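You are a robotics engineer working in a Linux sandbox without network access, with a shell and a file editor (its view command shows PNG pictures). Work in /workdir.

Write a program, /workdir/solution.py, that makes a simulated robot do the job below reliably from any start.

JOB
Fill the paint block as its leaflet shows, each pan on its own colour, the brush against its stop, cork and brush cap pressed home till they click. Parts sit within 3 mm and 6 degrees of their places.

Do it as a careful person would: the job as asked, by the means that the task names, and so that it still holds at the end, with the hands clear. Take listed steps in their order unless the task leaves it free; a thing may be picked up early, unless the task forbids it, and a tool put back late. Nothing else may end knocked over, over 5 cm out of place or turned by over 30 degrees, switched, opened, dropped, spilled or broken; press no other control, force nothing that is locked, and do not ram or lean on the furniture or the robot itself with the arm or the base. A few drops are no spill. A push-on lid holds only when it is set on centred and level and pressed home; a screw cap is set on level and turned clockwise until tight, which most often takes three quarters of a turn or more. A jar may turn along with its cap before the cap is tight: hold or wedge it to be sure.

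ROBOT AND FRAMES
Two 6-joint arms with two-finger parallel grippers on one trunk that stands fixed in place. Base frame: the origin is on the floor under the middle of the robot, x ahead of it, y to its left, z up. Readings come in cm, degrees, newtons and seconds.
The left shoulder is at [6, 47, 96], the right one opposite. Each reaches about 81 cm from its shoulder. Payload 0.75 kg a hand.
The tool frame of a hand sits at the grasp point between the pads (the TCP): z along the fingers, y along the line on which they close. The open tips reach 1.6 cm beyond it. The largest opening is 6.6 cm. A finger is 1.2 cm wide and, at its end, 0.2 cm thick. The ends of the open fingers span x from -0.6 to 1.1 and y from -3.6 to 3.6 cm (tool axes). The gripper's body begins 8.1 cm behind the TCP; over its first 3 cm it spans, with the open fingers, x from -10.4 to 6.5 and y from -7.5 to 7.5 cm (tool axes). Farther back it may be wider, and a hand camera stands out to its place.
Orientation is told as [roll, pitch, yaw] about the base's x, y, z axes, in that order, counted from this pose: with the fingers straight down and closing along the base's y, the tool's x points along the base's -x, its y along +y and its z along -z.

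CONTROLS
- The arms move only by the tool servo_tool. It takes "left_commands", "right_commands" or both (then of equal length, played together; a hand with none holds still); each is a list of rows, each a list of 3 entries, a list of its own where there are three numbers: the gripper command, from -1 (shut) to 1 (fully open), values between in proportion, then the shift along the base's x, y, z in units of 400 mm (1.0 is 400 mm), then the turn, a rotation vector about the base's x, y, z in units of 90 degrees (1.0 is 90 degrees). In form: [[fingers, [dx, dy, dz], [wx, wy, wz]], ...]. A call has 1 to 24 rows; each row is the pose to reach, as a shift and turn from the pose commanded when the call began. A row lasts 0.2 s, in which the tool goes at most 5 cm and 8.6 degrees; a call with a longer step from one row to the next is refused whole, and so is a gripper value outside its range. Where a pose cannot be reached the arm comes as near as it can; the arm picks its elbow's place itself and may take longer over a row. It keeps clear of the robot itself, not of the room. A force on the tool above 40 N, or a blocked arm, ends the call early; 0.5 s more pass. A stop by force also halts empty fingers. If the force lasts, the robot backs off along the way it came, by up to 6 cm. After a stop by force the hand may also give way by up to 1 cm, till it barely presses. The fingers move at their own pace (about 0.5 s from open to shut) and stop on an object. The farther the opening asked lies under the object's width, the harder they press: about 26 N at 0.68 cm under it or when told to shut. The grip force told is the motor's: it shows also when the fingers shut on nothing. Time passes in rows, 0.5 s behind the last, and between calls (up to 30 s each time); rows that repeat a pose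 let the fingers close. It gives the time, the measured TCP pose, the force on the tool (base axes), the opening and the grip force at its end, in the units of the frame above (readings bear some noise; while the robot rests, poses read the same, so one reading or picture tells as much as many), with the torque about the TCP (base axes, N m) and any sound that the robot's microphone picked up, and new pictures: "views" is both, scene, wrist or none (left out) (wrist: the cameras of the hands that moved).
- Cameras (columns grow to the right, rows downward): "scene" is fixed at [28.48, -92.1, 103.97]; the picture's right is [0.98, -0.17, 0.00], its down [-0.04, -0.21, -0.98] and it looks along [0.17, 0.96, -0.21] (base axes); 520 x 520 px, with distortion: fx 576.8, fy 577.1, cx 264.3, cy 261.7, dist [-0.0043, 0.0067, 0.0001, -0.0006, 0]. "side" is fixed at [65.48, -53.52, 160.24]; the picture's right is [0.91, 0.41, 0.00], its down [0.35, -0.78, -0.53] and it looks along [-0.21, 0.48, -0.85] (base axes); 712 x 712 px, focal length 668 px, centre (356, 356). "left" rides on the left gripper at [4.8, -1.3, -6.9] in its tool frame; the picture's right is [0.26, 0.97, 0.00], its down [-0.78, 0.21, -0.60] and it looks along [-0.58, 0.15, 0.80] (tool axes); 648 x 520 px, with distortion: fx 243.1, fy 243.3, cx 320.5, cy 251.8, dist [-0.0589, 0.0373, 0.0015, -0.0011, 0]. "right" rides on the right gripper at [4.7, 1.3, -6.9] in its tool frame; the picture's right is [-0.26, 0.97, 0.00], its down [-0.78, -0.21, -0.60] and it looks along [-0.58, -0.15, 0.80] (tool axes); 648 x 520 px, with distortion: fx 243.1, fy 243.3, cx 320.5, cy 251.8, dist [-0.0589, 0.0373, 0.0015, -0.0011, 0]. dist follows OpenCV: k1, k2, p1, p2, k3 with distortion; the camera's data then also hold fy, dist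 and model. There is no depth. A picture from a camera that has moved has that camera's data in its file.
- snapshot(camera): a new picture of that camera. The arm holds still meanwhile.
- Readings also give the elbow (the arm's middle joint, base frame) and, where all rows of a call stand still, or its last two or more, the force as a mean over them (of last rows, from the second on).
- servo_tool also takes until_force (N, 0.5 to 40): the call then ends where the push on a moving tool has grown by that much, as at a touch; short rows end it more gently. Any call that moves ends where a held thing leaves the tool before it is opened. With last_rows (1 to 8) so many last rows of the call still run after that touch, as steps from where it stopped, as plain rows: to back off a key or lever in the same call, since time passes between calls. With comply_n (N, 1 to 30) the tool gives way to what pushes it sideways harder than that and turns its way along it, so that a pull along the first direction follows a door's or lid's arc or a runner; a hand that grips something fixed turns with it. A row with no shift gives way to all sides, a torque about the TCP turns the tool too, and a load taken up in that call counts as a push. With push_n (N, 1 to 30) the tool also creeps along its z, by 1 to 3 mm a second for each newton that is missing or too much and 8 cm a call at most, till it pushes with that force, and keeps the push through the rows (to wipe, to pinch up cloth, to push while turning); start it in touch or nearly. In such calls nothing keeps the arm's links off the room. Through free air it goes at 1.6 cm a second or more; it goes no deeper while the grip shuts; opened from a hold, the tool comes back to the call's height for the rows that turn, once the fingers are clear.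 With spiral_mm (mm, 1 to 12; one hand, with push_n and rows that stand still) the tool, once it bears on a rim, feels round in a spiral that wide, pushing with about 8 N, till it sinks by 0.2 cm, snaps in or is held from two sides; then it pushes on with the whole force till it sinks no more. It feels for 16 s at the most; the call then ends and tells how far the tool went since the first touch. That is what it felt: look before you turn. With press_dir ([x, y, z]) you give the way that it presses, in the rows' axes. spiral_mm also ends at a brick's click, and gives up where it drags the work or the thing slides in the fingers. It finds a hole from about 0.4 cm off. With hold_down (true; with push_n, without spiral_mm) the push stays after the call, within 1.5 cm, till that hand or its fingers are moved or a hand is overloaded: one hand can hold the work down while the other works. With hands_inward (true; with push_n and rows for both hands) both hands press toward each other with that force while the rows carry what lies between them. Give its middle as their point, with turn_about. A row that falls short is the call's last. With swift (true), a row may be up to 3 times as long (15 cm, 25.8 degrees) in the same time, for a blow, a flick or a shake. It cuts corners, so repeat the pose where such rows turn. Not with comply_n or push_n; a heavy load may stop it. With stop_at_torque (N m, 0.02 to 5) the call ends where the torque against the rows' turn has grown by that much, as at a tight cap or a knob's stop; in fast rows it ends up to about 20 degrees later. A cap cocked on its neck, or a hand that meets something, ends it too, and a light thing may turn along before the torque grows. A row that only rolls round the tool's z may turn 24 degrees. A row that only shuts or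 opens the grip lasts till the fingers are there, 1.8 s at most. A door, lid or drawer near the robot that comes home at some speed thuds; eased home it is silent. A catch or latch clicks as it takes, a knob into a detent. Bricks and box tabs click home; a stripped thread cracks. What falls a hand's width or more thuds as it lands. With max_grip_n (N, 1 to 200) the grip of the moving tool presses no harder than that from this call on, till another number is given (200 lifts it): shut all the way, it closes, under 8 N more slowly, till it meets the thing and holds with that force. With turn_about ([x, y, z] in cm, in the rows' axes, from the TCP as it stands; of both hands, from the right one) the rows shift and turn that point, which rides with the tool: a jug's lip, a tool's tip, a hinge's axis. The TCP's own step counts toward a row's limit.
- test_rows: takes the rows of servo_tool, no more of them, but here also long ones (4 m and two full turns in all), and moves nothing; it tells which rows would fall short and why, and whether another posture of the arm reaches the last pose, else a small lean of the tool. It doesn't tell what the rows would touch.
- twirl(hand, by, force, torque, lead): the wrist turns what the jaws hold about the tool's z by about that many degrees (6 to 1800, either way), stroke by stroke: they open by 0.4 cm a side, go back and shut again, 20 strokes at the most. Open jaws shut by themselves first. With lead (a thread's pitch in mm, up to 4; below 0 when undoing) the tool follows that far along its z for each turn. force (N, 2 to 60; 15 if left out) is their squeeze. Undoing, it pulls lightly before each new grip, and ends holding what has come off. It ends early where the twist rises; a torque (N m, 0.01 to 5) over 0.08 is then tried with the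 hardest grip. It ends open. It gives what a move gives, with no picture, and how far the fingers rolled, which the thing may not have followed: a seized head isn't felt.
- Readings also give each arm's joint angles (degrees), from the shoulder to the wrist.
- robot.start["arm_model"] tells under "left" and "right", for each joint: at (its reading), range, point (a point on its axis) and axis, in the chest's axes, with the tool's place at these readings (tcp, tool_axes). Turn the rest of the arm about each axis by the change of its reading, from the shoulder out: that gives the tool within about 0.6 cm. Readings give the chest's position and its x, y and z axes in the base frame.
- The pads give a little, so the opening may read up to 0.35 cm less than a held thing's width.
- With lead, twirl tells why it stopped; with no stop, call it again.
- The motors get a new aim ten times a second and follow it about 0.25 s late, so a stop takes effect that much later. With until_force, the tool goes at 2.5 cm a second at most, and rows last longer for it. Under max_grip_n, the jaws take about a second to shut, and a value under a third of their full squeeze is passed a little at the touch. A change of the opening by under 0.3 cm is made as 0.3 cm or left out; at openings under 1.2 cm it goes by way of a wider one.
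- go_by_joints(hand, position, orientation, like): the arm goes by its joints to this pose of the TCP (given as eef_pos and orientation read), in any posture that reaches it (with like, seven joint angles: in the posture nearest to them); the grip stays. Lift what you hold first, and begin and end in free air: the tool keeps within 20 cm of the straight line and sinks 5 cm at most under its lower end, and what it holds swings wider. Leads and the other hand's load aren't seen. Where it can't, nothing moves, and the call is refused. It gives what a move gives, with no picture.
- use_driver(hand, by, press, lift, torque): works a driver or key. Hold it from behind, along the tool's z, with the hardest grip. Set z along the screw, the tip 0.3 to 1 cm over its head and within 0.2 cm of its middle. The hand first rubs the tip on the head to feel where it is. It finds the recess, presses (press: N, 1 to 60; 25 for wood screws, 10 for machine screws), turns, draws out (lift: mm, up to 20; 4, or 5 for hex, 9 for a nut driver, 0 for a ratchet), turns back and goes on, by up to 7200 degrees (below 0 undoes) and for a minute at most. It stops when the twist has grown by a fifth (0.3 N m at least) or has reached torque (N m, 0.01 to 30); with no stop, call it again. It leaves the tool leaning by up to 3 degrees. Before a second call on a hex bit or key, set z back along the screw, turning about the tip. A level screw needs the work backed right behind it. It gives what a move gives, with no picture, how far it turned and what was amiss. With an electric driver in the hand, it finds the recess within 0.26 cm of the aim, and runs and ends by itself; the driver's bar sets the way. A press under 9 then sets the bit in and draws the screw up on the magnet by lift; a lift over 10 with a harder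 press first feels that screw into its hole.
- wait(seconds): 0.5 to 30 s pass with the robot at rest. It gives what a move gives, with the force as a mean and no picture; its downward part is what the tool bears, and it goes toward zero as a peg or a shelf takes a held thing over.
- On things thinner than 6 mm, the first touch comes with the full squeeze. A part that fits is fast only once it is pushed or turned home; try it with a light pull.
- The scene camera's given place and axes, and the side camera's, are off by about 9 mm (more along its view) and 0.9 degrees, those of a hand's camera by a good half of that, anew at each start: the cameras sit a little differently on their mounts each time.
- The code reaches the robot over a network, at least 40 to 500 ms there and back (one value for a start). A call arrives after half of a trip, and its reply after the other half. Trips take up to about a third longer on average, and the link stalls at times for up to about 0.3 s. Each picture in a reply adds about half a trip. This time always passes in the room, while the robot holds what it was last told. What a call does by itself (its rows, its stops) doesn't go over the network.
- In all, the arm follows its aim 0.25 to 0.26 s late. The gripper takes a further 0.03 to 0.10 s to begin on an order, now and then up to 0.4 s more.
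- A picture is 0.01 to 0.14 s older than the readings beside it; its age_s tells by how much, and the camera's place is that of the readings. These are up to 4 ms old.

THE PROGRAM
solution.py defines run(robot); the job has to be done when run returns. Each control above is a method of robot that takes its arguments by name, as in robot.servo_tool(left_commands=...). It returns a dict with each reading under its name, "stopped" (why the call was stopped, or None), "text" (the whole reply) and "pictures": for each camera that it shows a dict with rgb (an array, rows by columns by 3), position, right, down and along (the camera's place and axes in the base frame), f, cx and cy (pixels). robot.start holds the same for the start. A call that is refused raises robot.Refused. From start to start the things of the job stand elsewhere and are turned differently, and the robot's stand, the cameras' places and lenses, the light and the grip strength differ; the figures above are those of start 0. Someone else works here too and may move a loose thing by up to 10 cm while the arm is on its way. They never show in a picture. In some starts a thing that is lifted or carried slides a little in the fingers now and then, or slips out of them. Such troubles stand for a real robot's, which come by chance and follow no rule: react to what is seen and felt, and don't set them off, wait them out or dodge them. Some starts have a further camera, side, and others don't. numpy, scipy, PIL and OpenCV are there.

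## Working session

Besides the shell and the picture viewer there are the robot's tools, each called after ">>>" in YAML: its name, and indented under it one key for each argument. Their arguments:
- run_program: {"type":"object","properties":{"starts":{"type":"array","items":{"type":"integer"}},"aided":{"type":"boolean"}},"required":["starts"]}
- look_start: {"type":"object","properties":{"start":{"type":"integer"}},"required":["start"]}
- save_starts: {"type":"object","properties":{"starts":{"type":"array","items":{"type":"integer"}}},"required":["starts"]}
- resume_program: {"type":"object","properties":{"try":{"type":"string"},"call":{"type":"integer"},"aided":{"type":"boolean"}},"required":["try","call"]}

Start 0 reads:
t: 0.0
left_eef_pos: [32.01, 14.95, 105.21]
left_orientation: [0.7, 0.5, -0.1]
left_contact_force: [0.6, 0.0, 0.3]
left_torque: [0.03, -0.01, 0.01]
left_grip_width: 6.61
left_finger_force: 0.0
left_joint angles: [50.9, 11.0, 0.0, 77.3, 0.0, 92.5, 50.8]
left_elbow: [13.28, 38.0, 124.3]
right_eef_pos: [33.12, -12.0, 103.86]
right_orientation: [-0.6, 0.6, 0.2]
right_contact_force: [-0.1, 0.0, -0.3]
right_torque: [-0.03, 0.03, 0.01]
right_grip_width: 6.61
right_finger_force: 0.1
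right_joint angles: [52.2, 17.2, 0.0, 70.9, 0.2, 92.7, 51.9]
right_elbow: [14.9, -35.51, 122.9]
chest position: [0.0, 0.01, 96.01]
chest axes: [[1.0, 0.0, 0.0], [0.0, 1.0, 0.0], [0.0, 0.0, 1.0]]
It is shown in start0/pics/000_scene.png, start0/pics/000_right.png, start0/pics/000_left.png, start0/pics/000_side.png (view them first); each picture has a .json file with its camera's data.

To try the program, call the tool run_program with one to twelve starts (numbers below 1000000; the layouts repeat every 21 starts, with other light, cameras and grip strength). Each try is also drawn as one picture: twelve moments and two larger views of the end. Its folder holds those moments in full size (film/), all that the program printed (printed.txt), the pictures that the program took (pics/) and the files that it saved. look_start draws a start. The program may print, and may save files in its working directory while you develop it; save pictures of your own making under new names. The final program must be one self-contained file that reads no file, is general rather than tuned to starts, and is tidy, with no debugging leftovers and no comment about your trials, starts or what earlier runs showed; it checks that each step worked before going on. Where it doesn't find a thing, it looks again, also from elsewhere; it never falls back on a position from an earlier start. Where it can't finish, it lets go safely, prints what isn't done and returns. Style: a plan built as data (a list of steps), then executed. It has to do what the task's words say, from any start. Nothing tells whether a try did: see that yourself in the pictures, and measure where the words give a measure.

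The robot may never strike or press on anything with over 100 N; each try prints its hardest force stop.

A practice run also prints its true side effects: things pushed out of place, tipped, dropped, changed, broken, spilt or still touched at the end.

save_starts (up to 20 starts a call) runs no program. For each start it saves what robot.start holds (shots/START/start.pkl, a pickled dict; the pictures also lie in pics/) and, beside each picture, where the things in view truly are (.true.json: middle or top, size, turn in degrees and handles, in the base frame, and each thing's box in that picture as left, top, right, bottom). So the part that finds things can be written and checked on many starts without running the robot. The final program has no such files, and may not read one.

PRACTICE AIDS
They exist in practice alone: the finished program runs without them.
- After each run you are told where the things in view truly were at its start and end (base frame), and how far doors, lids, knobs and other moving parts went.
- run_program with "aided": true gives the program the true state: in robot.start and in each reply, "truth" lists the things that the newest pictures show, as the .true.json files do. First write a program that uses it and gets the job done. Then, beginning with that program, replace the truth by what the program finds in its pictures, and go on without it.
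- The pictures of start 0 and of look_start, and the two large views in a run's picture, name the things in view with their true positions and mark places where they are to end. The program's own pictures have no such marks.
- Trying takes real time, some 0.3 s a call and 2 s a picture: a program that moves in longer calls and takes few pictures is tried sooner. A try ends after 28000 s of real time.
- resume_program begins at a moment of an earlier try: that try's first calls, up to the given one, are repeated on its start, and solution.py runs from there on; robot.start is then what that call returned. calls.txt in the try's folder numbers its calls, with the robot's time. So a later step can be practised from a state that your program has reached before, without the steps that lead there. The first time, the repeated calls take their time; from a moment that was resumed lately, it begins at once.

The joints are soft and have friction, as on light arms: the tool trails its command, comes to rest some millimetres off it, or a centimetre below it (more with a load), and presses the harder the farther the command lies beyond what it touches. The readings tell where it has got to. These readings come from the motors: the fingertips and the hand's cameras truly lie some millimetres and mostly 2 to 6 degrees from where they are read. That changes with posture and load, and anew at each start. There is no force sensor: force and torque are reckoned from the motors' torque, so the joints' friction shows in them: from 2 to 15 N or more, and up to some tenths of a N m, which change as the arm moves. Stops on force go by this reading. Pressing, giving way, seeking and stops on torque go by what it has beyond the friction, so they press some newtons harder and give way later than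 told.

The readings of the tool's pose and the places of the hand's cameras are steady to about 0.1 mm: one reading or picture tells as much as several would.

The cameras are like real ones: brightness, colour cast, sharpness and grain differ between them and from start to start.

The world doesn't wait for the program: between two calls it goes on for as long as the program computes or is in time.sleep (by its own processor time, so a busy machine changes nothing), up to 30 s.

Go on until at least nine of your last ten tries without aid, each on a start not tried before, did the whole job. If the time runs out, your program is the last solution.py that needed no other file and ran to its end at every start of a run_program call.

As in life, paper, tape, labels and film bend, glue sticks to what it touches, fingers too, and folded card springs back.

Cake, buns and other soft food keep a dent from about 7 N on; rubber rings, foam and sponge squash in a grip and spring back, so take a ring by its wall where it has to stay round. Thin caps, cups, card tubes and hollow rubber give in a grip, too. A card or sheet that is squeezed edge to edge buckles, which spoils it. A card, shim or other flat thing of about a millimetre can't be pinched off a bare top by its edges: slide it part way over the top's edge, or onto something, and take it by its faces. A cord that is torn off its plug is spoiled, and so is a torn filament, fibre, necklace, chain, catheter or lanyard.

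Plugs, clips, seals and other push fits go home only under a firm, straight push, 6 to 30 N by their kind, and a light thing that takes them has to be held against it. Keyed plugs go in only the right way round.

```bash
cd /workdir; ls -laR . | head -50; cat start0/pics/*.json; nproc; free -g; python3 -V
```

```text
.:
total 16
drwxr-xr-x  4 agent agent 4096 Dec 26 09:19 .
drwxr-xr-x 22 root  root  4096 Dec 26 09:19 ..
drwxr-xr-x  2 agent agent 4096 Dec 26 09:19 pics
drwxr-xr-x  3 agent agent 4096 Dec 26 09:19 start0

./pics:
total 8
drwxr-xr-x 2 agent agent 4096 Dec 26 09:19 .
drwxr-xr-x 4 agent agent 4096 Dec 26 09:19 ..

./start0:
total 12
drwxr-xr-x 3 agent agent 4096 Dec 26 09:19 .
drwxr-xr-x 4 agent agent 4096 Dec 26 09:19 ..
drwxr-xr-x 2 agent agent 4096 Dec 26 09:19 pics

./start0/pics:
total 2244
drwxr-xr-x 2 agent agent   4096 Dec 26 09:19 .
drwxr-xr-x 3 agent agent   4096 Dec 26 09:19 ..
-rw-r--r-- 1 agent agent    273 Jan  1  1970 000_left.json
-rw-r--r-- 1 agent agent 528870 Jan  1  1970 000_left.png
-rw-r--r-- 1 agent agent    278 Jan  1  1970 000_right.json
-rw-r--r-- 1 agent agent 467476 Jan  1  1970 000_right.png
-rw-r--r-- 1 agent agent    272 Jan  1  1970 000_scene.json
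-rw-r--r-- 1 agent agent 409910 Jan  1  1970 000_scene.png
-rw-r--r-- 1 agent agent    195 Jan  1  1970 000_side.json
-rw-r--r-- 1 agent agent 854419 Jan  1  1970 000_side.png
{"position": [27.45, 13.69, 112.17], "right": [-0.254, 0.9671, 0.0134], "down": [0.7813, 0.197, 0.5923], "along": [0.5702, 0.1609, -0.8056], "f": 243.1, "cx": 320.5, "cy": 251.8, "fy": 243.3, "dist": [-0.0589, 0.0373, 0.0015, -0.0011, 0], "model": "radial", "age_s": 0.119}{"position": [28.42, -10.68, 110.78], "right": [0.2519, 0.9677, -0.0134], "down": [0.7829, -0.1957, 0.5906], "along": [0.5689, -0.1592, -0.8069], "f": 243.1, "cx": 320.5, "cy": 251.8, "fy": 243.3, "dist": [-0.0589, 0.0373, 0.0015, -0.0011, 0], "model": "radial", "age_s": 0.131}{"position": [28.48, -92.1, 103.97], "right": [0.9847, -0.174, 0.0], "down": [-0.0373, -0.2112, -0.9767], "along": [0.17, 0.9618, -0.2145], "f": 576.8, "cx": 264.3, "cy": 261.7, "fy": 577.1, "dist": [-0.0043, 0.0067, 0.0001, -0.0006, 0], "model": "radial", "age_s": 0.127}{"position": [65.48, -53.52, 160.24], "right": [0.914, 0.4056, 0.0], "down": [0.3451, -0.7776, -0.5256], "along": [-0.2132, 0.4804, -0.8507], "f": 668.0, "cx": 356.0, "cy": 356.0, "age_s": 0.118}2
               total        used        free      shared  buff/cache   available
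Mem:               3           0           3           0           0           3
Swap:              0           0           0
Python 3.13.15
```

View /workdir/start0/pics/000_scene.png

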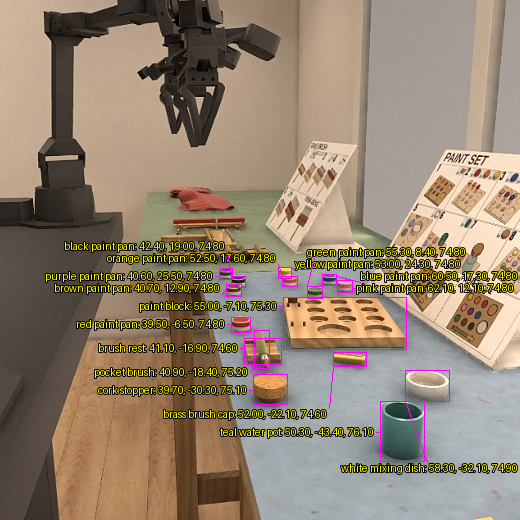

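View /workdir/start0/pics/000_side.png

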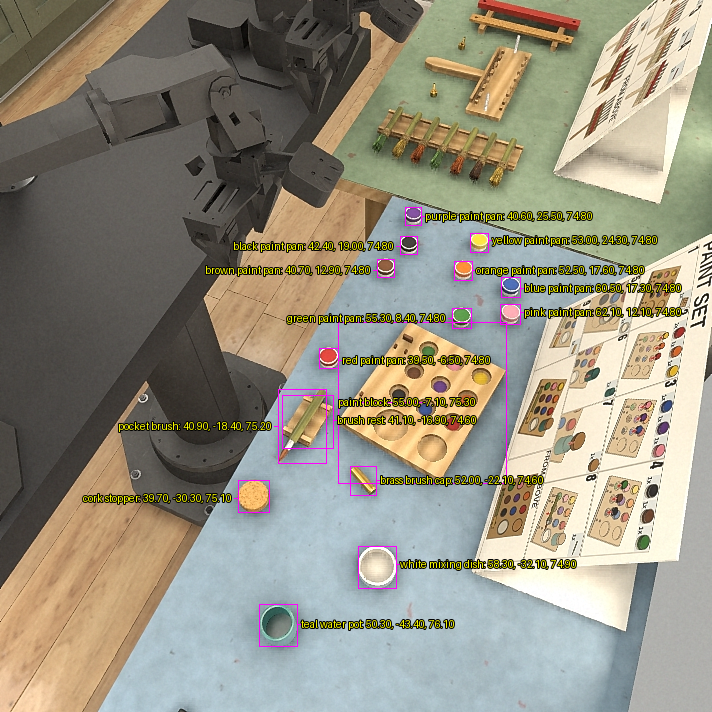

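View /workdir/start0/pics/000_left.png

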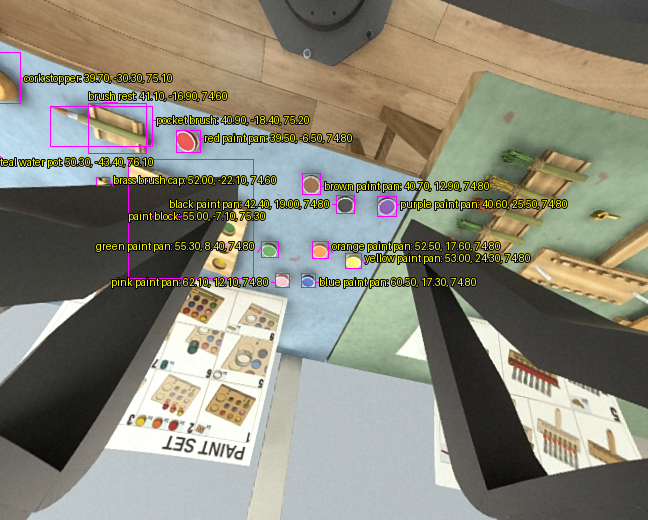

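View /workdir/start0/pics/000_right.png

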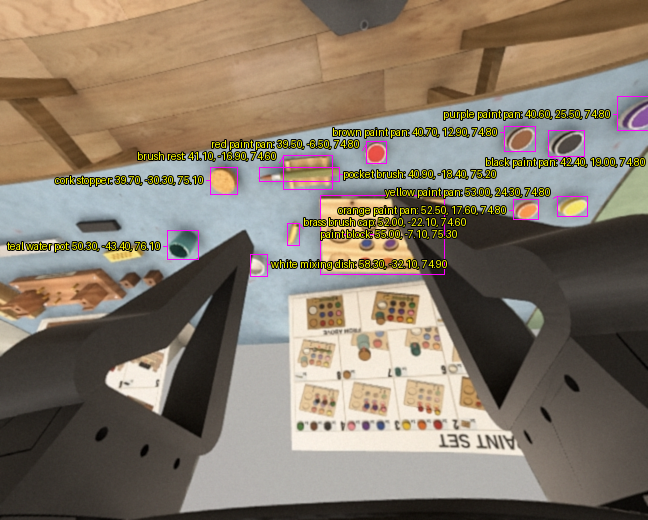

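>>> save_starts:
  starts: [0,1,2,3,4,5,6,7,8,9,10,11,12,13,14,15,16,17,18,19]

```text
shots/0: start.pkl, pics/000_scene.true.json, pics/000_right.true.json, pics/000_left.true.json, pics/000_side.true.json
shots/1: start.pkl, pics/000_scene.true.json, pics/000_right.true.json, pics/000_left.true.json, pics/000_side.true.json
shots/2: start.pkl, pics/000_scene.true.json, pics/000_right.true.json, pics/000_left.true.json, pics/000_side.true.json
shots/3: start.pkl, pics/000_scene.true.json, pics/000_right.true.json, pics/000_left.true.json, pics/000_side.true.json
shots/4: start.pkl, pics/000_scene.true.json, pics/000_right.true.json, pics/000_left.true.json, pics/000_side.true.json
shots/5: start.pkl, pics/000_scene.true.json, pics/000_right.true.json, pics/000_left.true.json, pics/000_side.true.json
shots/6: start.pkl, pics/000_scene.true.json, pics/000_right.true.json, pics/000_left.true.json, pics/000_side.true.json
shots/7: start.pkl, pics/000_scene.true.json, pics/000_right.true.json, pics/000_left.true.json, pics/000_side.true.json
shots/8: start.pkl, pics/000_scene.true.json, pics/000_right.true.json, pics/000_left.true.json, pics/000_side.true.json
shots/9: start.pkl, pics/000_scene.true.json, pics/000_right.true.json, pics/000_left.true.json, pics/000_side.true.json
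shots/10: start.pkl, pics/000_scene.true.json, pics/000_right.true.json, pics/000_left.true.json, pics/000_side.true.json
shots/11: start.pkl, pics/000_scene.true.json, pics/000_right.true.json, pics/000_left.true.json, pics/000_side.true.json
shots/12: start.pkl, pics/000_scene.true.json, pics/000_right.true.json, pics/000_left.true.json, pics/000_side.true.json
shots/13: start.pkl, pics/000_scene.true.json, pics/000_right.true.json, pics/000_left.true.json, pics/000_side.true.json
shots/14: start.pkl, pics/000_scene.true.json, pics/000_right.true.json, pics/000_left.true.json, pics/000_side.true.json
shots/15: start.pkl, pics/000_scene.true.json, pics/000_right.true.json, pics/000_left.true.json, pics/000_side.true.json
shots/16: start.pkl, pics/000_scene.true.json, pics/000_right.true.json, pics/000_left.true.json, pics/000_side.true.json
shots/17: start.pkl, pics/000_scene.true.json, pics/000_right.true.json, pics/000_left.true.json, pics/000_side.true.json
shots/18: start.pkl, pics/000_scene.true.json, pics/000_right.true.json, pics/000_left.true.json, pics/000_side.true.json
shots/19: start.pkl, pics/000_scene.true.json, pics/000_right.true.json, pics/000_left.true.json, pics/000_side.true.json
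```

```bash
cd /workdir; ls -R shots/0; cat shots/0/pics/000_side.true.json; echo; python3 -c "
import pickle
s=pickle.load(open('shots/0/start.pkl','rb'))
for k,v in s.items():
    if k=='pictures':
        for c,p in v.items(): print(c,{a:(b.shape if hasattr(b,'shape') and b.size>10 else b) for a,b in p.items()})
    else: print(k,v)
"
```

```text
shots/0:
pics
start.pkl

shots/0/pics:
000_left.json
000_left.png
000_left.true.json
000_right.json
000_right.png
000_right.true.json
000_scene.json
000_scene.png
000_scene.true.json
000_side.json
000_side.png
000_side.true.json
{"time_s": 0.0, "things": [{"name": "paint block", "centre": [55.0, -7.1, 75.3], "size": [20.0, 16.4, 2.6], "yaw": -98.0, "tilt": 0, "foot_top_z": [74.0, 76.6], "box": [338, 322, 506, 483]}, {"name": "yellow paint pan", "centre": [53.0, 24.3, 74.8], "size": [2.8, 2.8, 1.6], "yaw": 145.0, "tilt": 0, "foot_top_z": [74.0, 75.6], "box": [470, 233, 488, 252]}, {"name": "orange paint pan", "centre": [52.5, 17.6, 74.8], "size": [2.8, 2.8, 1.6], "yaw": -84.0, "tilt": 0, "foot_top_z": [74.0, 75.7], "box": [454, 261, 472, 280]}, {"name": "red paint pan", "centre": [39.5, -6.5, 74.8], "size": [2.8, 2.8, 1.6], "yaw": 55.0, "tilt": 0, "foot_top_z": [74.0, 75.6], "box": [319, 348, 338, 368]}, {"name": "pink paint pan", "centre": [62.1, 12.1, 74.8], "size": [2.8, 2.8, 1.6], "yaw": -113.0, "tilt": 0, "foot_top_z": [74.0, 75.7], "box": [500, 304, 520, 324]}, {"name": "purple paint pan", "centre": [40.6, 25.5, 74.8], "size": [2.8, 2.8, 1.6], "yaw": -78.0, "tilt": 0, "foot_top_z": [74.0, 75.6], "box": [405, 207, 421, 225]}, {"name": "blue paint pan", "centre": [60.5, 17.3, 74.8], "size": [2.8, 2.8, 1.6], "yaw": 82.0, "tilt": 0, "foot_top_z": [74.0, 75.6], "box": [501, 277, 520, 297]}, {"name": "green paint pan", "centre":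 [55.3, 8.4, 74.8], "size": [2.8, 2.8, 1.6], "yaw": -90.0, "tilt": 0, "foot_top_z": [74.0, 75.7], "box": [452, 308, 471, 328]}, {"name": "brown paint pan", "centre": [40.7, 12.9, 74.8], "size": [2.8, 2.8, 1.6], "yaw": -21.0, "tilt": 0, "foot_top_z": [74.0, 75.6], "box": [377, 259, 394, 277]}, {"name": "black paint pan", "centre": [42.4, 19.0, 74.8], "size": [2.8, 2.8, 1.6], "yaw": -140.0, "tilt": 0, "foot_top_z": [74.0, 75.6], "box": [400, 236, 417, 254]}, {"name": "teal water pot", "centre": [50.3, -43.4, 76.1], "size": [4.0, 4.0, 4.2], "yaw": 66.0, "tilt": 0, "foot_top_z": [74.0, 78.2], "box": [259, 604, 297, 646]}, {"name": "white mixing dish", "centre": [58.3, -32.1, 74.9], "size": [4.8, 4.8, 1.8], "yaw": 167.0, "tilt": 0, "foot_top_z": [74.0, 75.8], "box": [358, 546, 396, 588]}, {"name": "pocket brush", "centre": [40.9, -18.4, 75.2], "size": [1.3, 1.3, 12.6], "yaw": -4.0, "tilt": 90, "foot_top_z": [74.5, 76.0], "box": [278, 389, 326, 463]}, {"name": "cork stopper", "centre": [39.7, -30.3, 75.1], "size": [4.0, 4.0, 2.2], "yaw": -80.0, "tilt": 0, "foot_top_z": [74.0, 76.2], "box": [238, 480, 269, 512]}, {"name": "brass brush cap", "centre": [52.0, -22.1, 74.6], "size": [1.3, 1.3, 4.2], "yaw": -27.0, "tilt": 90, "foot_top_z": [74.0, 75.3], "box": [350, 466, 376, 495]}, {"name": "brush rest", "centre": [41.1, -16.9, 74.6], "size": [7.0, 4.4, 1.1], "yaw": -94.0, "tilt": 0, "foot_top_z": [74.0, 75.1], "box": [282, 395, 333, 448]}]}
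stopped None
text t: 0.0
left_eef_pos: [32.01, 14.95, 105.21]
left_orientation: [0.7, 0.5, -0.1]
left_contact_force: [0.6, 0.0, 0.3]
left_torque: [0.03, -0.01, 0.01]
left_grip_width: 6.61
left_finger_force: 0.0
left_joint angles: [50.9, 11.0, 0.0, 77.3, 0.0, 92.5, 50.8]
left_elbow: [13.28, 38.0, 124.3]
right_eef_pos: [33.12, -12.0, 103.86]
right_orientation: [-0.6, 0.6, 0.2]
right_contact_force: [-0.1, 0.0, -0.3]
right_torque: [-0.03, 0.03, 0.01]
right_grip_width: 6.61
right_finger_force: 0.1
right_joint angles: [52.2, 17.2, 0.0, 70.9, 0.2, 92.7, 51.9]
right_elbow: [14.9, -35.51, 122.9]
chest position: [0.0, 0.01, 96.01]
chest axes: [[1.0, 0.0, 0.0], [0.0, 1.0, 0.0], [0.0, 0.0, 1.0]]
t 0.0
left_eef_pos [32.01, 14.95, 105.21]
left_orientation [0.7, 0.5, -0.1]
left_contact_force [0.6, 0.0, 0.3]
left_torque [0.03, -0.01, 0.01]
left_grip_width 6.61
left_finger_force 0.0
left_joint angles [50.9, 11.0, 0.0, 77.3, 0.0, 92.5, 50.8]
left_elbow [13.28, 38.0, 124.3]
right_eef_pos [33.12, -12.0, 103.86]
right_orientation [-0.6, 0.6, 0.2]
right_contact_force [-0.1, 0.0, -0.3]
right_torque [-0.03, 0.03, 0.01]
right_grip_width 6.61
right_finger_force 0.1
right_joint angles [52.2, 17.2, 0.0, 70.9, 0.2, 92.7, 51.9]
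right_elbow [14.9, -35.51, 122.9]
chest position [0.0, 0.01, 96.01]
chest axes [[1.0, 0.0, 0.0], [0.0, 1.0, 0.0], [0.0, 0.0, 1.0]]
scene {'position': array([ 28.48, -92.1 , 103.97]), 'right': array([ 0.9847, -0.174 ,  0.    ]), 'down': array([-0.0373, -0.2112, -0.9767]), 'along': array([ 0.17  ,  0.9618, -0.2145]), 'f': 576.8, 'cx': 264.3, 'cy': 261.7, 'fy': 577.1, 'dist': array([-0.0043,  0.0067,  0.0001, -0.0006,  0.    ]), 'model': 'radial', 'age_s': 0.127, 'rgb': (520, 520, 3)}
right {'position': array([ 28.42, -10.68, 110.78]), 'right': array([ 0.2519,  0.9677, -0.0134]), 'down': array([ 0.7829, -0.1957,  0.5906]), 'along': array([ 0.5689, -0.1592, -0.8069]), 'f': 243.1, 'cx': 320.5, 'cy': 251.8, 'fy': 243.3, 'dist': array([-0.0589,  0.0373,  0.0015, -0.0011,  0.    ]), 'model': 'radial', 'age_s': 0.131, 'rgb': (520, 648, 3)}
left {'position': array([ 27.45,  13.69, 112.17]), 'right': array([-0.254 ,  0.9671,  0.0134]), 'down': array([0.7813, 0.197 , 0.5923]), 'along': array([ 0.5702,  0.1609, -0.8056]), 'f': 243.1, 'cx': 320.5, 'cy': 251.8, 'fy': 243.3, 'dist': array([-0.0589,  0.0373,  0.0015, -0.0011,  0.    ]), 'model': 'radial', 'age_s': 0.119, 'rgb': (520, 648, 3)}
side {'position': array([ 65.48, -53.52, 160.24]), 'right': array([0.914 , 0.4056, 0.    ]), 'down': array([ 0.3451, -0.7776, -0.5256]), 'along': array([-0.2132,  0.4804, -0.8507]), 'f': 668.0, 'cx': 356.0, 'cy': 356.0, 'age_s': 0.118, 'rgb': (712, 712, 3)}
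arm_model {'left': {'at': [50.92, 11.04, 0.0, 77.31, 0.0, 92.54, 50.76], 'range': [[-175.0, 175.0], [-104.0, 70.0], [0.0, 0.0], [2.0, 178.0], [-175.0, 175.0], [-105.0, 126.0], [-175.0, 175.0]], 'point': [[6.0, 47.0, -4.8], [6.0, 47.0, 0.0], [6.0, 47.0, 0.0], [13.3, 38.0, 28.31], [25.91, 22.48, 28.88], [32.21, 14.72, 29.17], [32.11, 14.85, 18.7]], 'axis': [[0.0, 0.0, -1.0], [0.7763, 0.6304, 0.0], [0.0, 0.0, 0.0], [0.7763, 0.6304, 0.0], [-0.6301, 0.776, -0.0289], [0.7763, 0.6304, 0.0], [0.0097, -0.012, 0.9999]], 'slides': [False, False, False, False, False, False, False], 'tcp': [32.02, 14.96, 9.2], 'tool_axes': [[-1.0, 0.0019, 0.0089], [0.002, 0.9999, 0.0119], [-0.0089, 0.012, -0.9999]]}, 'right': {'at': [52.16, 17.25, 0.0, 70.93, 0.16, 92.69, 51.9], 'range': [[-175.0, 175.0], [-104.0, 70.0], [0.0, 0.0], [2.0, 178.0], [-175.0, 175.0], [-105.0, 126.0], [-175.0, 175.0]], 'point': [[6.0, -47.0, -4.81], [6.0, -47.0, 0.0], [6.0, -47.0, 0.0], [14.95, -35.48, 26.88], [27.21, -19.7, 27.52], [33.34, -11.8, 27.84], [33.22, -11.91, 17.36]], 'axis': [[0.0, 0.0, 1.0], [-0.7897, 0.6134, 0.0], [0.0, 0.0, 0.0], [-0.7897, 0.6134, 0.0], [0.6131, 0.7893, 0.0318], [-0.7898, 0.6134, 0.0028], [-0.0116, -0.0103, -0.9999]], 'slides': [False, False, False, False, False, False, False], 'tcp': [33.12, -12.01, 7.87], 'tool_axes': [[-0.9999, -0.0038, 0.0108], [-0.0039, 0.9999, -0.0102], [-0.0108, -0.0103, -0.9999]]}}
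```

>>> save_starts:
  starts: [20,21,22,23,24,25,26,27,28,29,30,31,32,33,34,35,36,37,38,39]

```text
shots/20: start.pkl, pics/000_scene.true.json, pics/000_right.true.json, pics/000_left.true.json, pics/000_side.true.json
shots/21: start.pkl, pics/000_scene.true.json, pics/000_right.true.json, pics/000_left.true.json, pics/000_side.true.json
shots/22: start.pkl, pics/000_scene.true.json, pics/000_right.true.json, pics/000_left.true.json, pics/000_side.true.json
shots/23: start.pkl, pics/000_scene.true.json, pics/000_right.true.json, pics/000_left.true.json, pics/000_side.true.json
shots/24: start.pkl, pics/000_scene.true.json, pics/000_right.true.json, pics/000_left.true.json, pics/000_side.true.json
shots/25: start.pkl, pics/000_scene.true.json, pics/000_right.true.json, pics/000_left.true.json, pics/000_side.true.json
shots/26: start.pkl, pics/000_scene.true.json, pics/000_right.true.json, pics/000_left.true.json, pics/000_side.true.json
shots/27: start.pkl, pics/000_scene.true.json, pics/000_right.true.json, pics/000_left.true.json, pics/000_side.true.json
shots/28: start.pkl, pics/000_scene.true.json, pics/000_right.true.json, pics/000_left.true.json, pics/000_side.true.json
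shots/29: start.pkl, pics/000_scene.true.json, pics/000_right.true.json, pics/000_left.true.json, pics/000_side.true.json
shots/30: start.pkl, pics/000_scene.true.json, pics/000_right.true.json, pics/000_left.true.json, pics/000_side.true.json
shots/31: start.pkl, pics/000_scene.true.json, pics/000_right.true.json, pics/000_left.true.json, pics/000_side.true.json
shots/32: start.pkl, pics/000_scene.true.json, pics/000_right.true.json, pics/000_left.true.json, pics/000_side.true.json
shots/33: start.pkl, pics/000_scene.true.json, pics/000_right.true.json, pics/000_left.true.json, pics/000_side.true.json
shots/34: start.pkl, pics/000_scene.true.json, pics/000_right.true.json, pics/000_left.true.json, pics/000_side.true.json
shots/35: start.pkl, pics/000_scene.true.json, pics/000_right.true.json, pics/000_left.true.json, pics/000_side.true.json
shots/36: start.pkl, pics/000_scene.true.json, pics/000_right.true.json, pics/000_left.true.json, pics/000_side.true.json
shots/37: start.pkl, pics/000_scene.true.json, pics/000_right.true.json, pics/000_left.true.json, pics/000_side.true.json
shots/38: start.pkl, pics/000_scene.true.json, pics/000_right.true.json, pics/000_left.true.json, pics/000_side.true.json
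shots/39: start.pkl, pics/000_scene.true.json, pics/000_right.true.json, pics/000_left.true.json, pics/000_side.true.json
```

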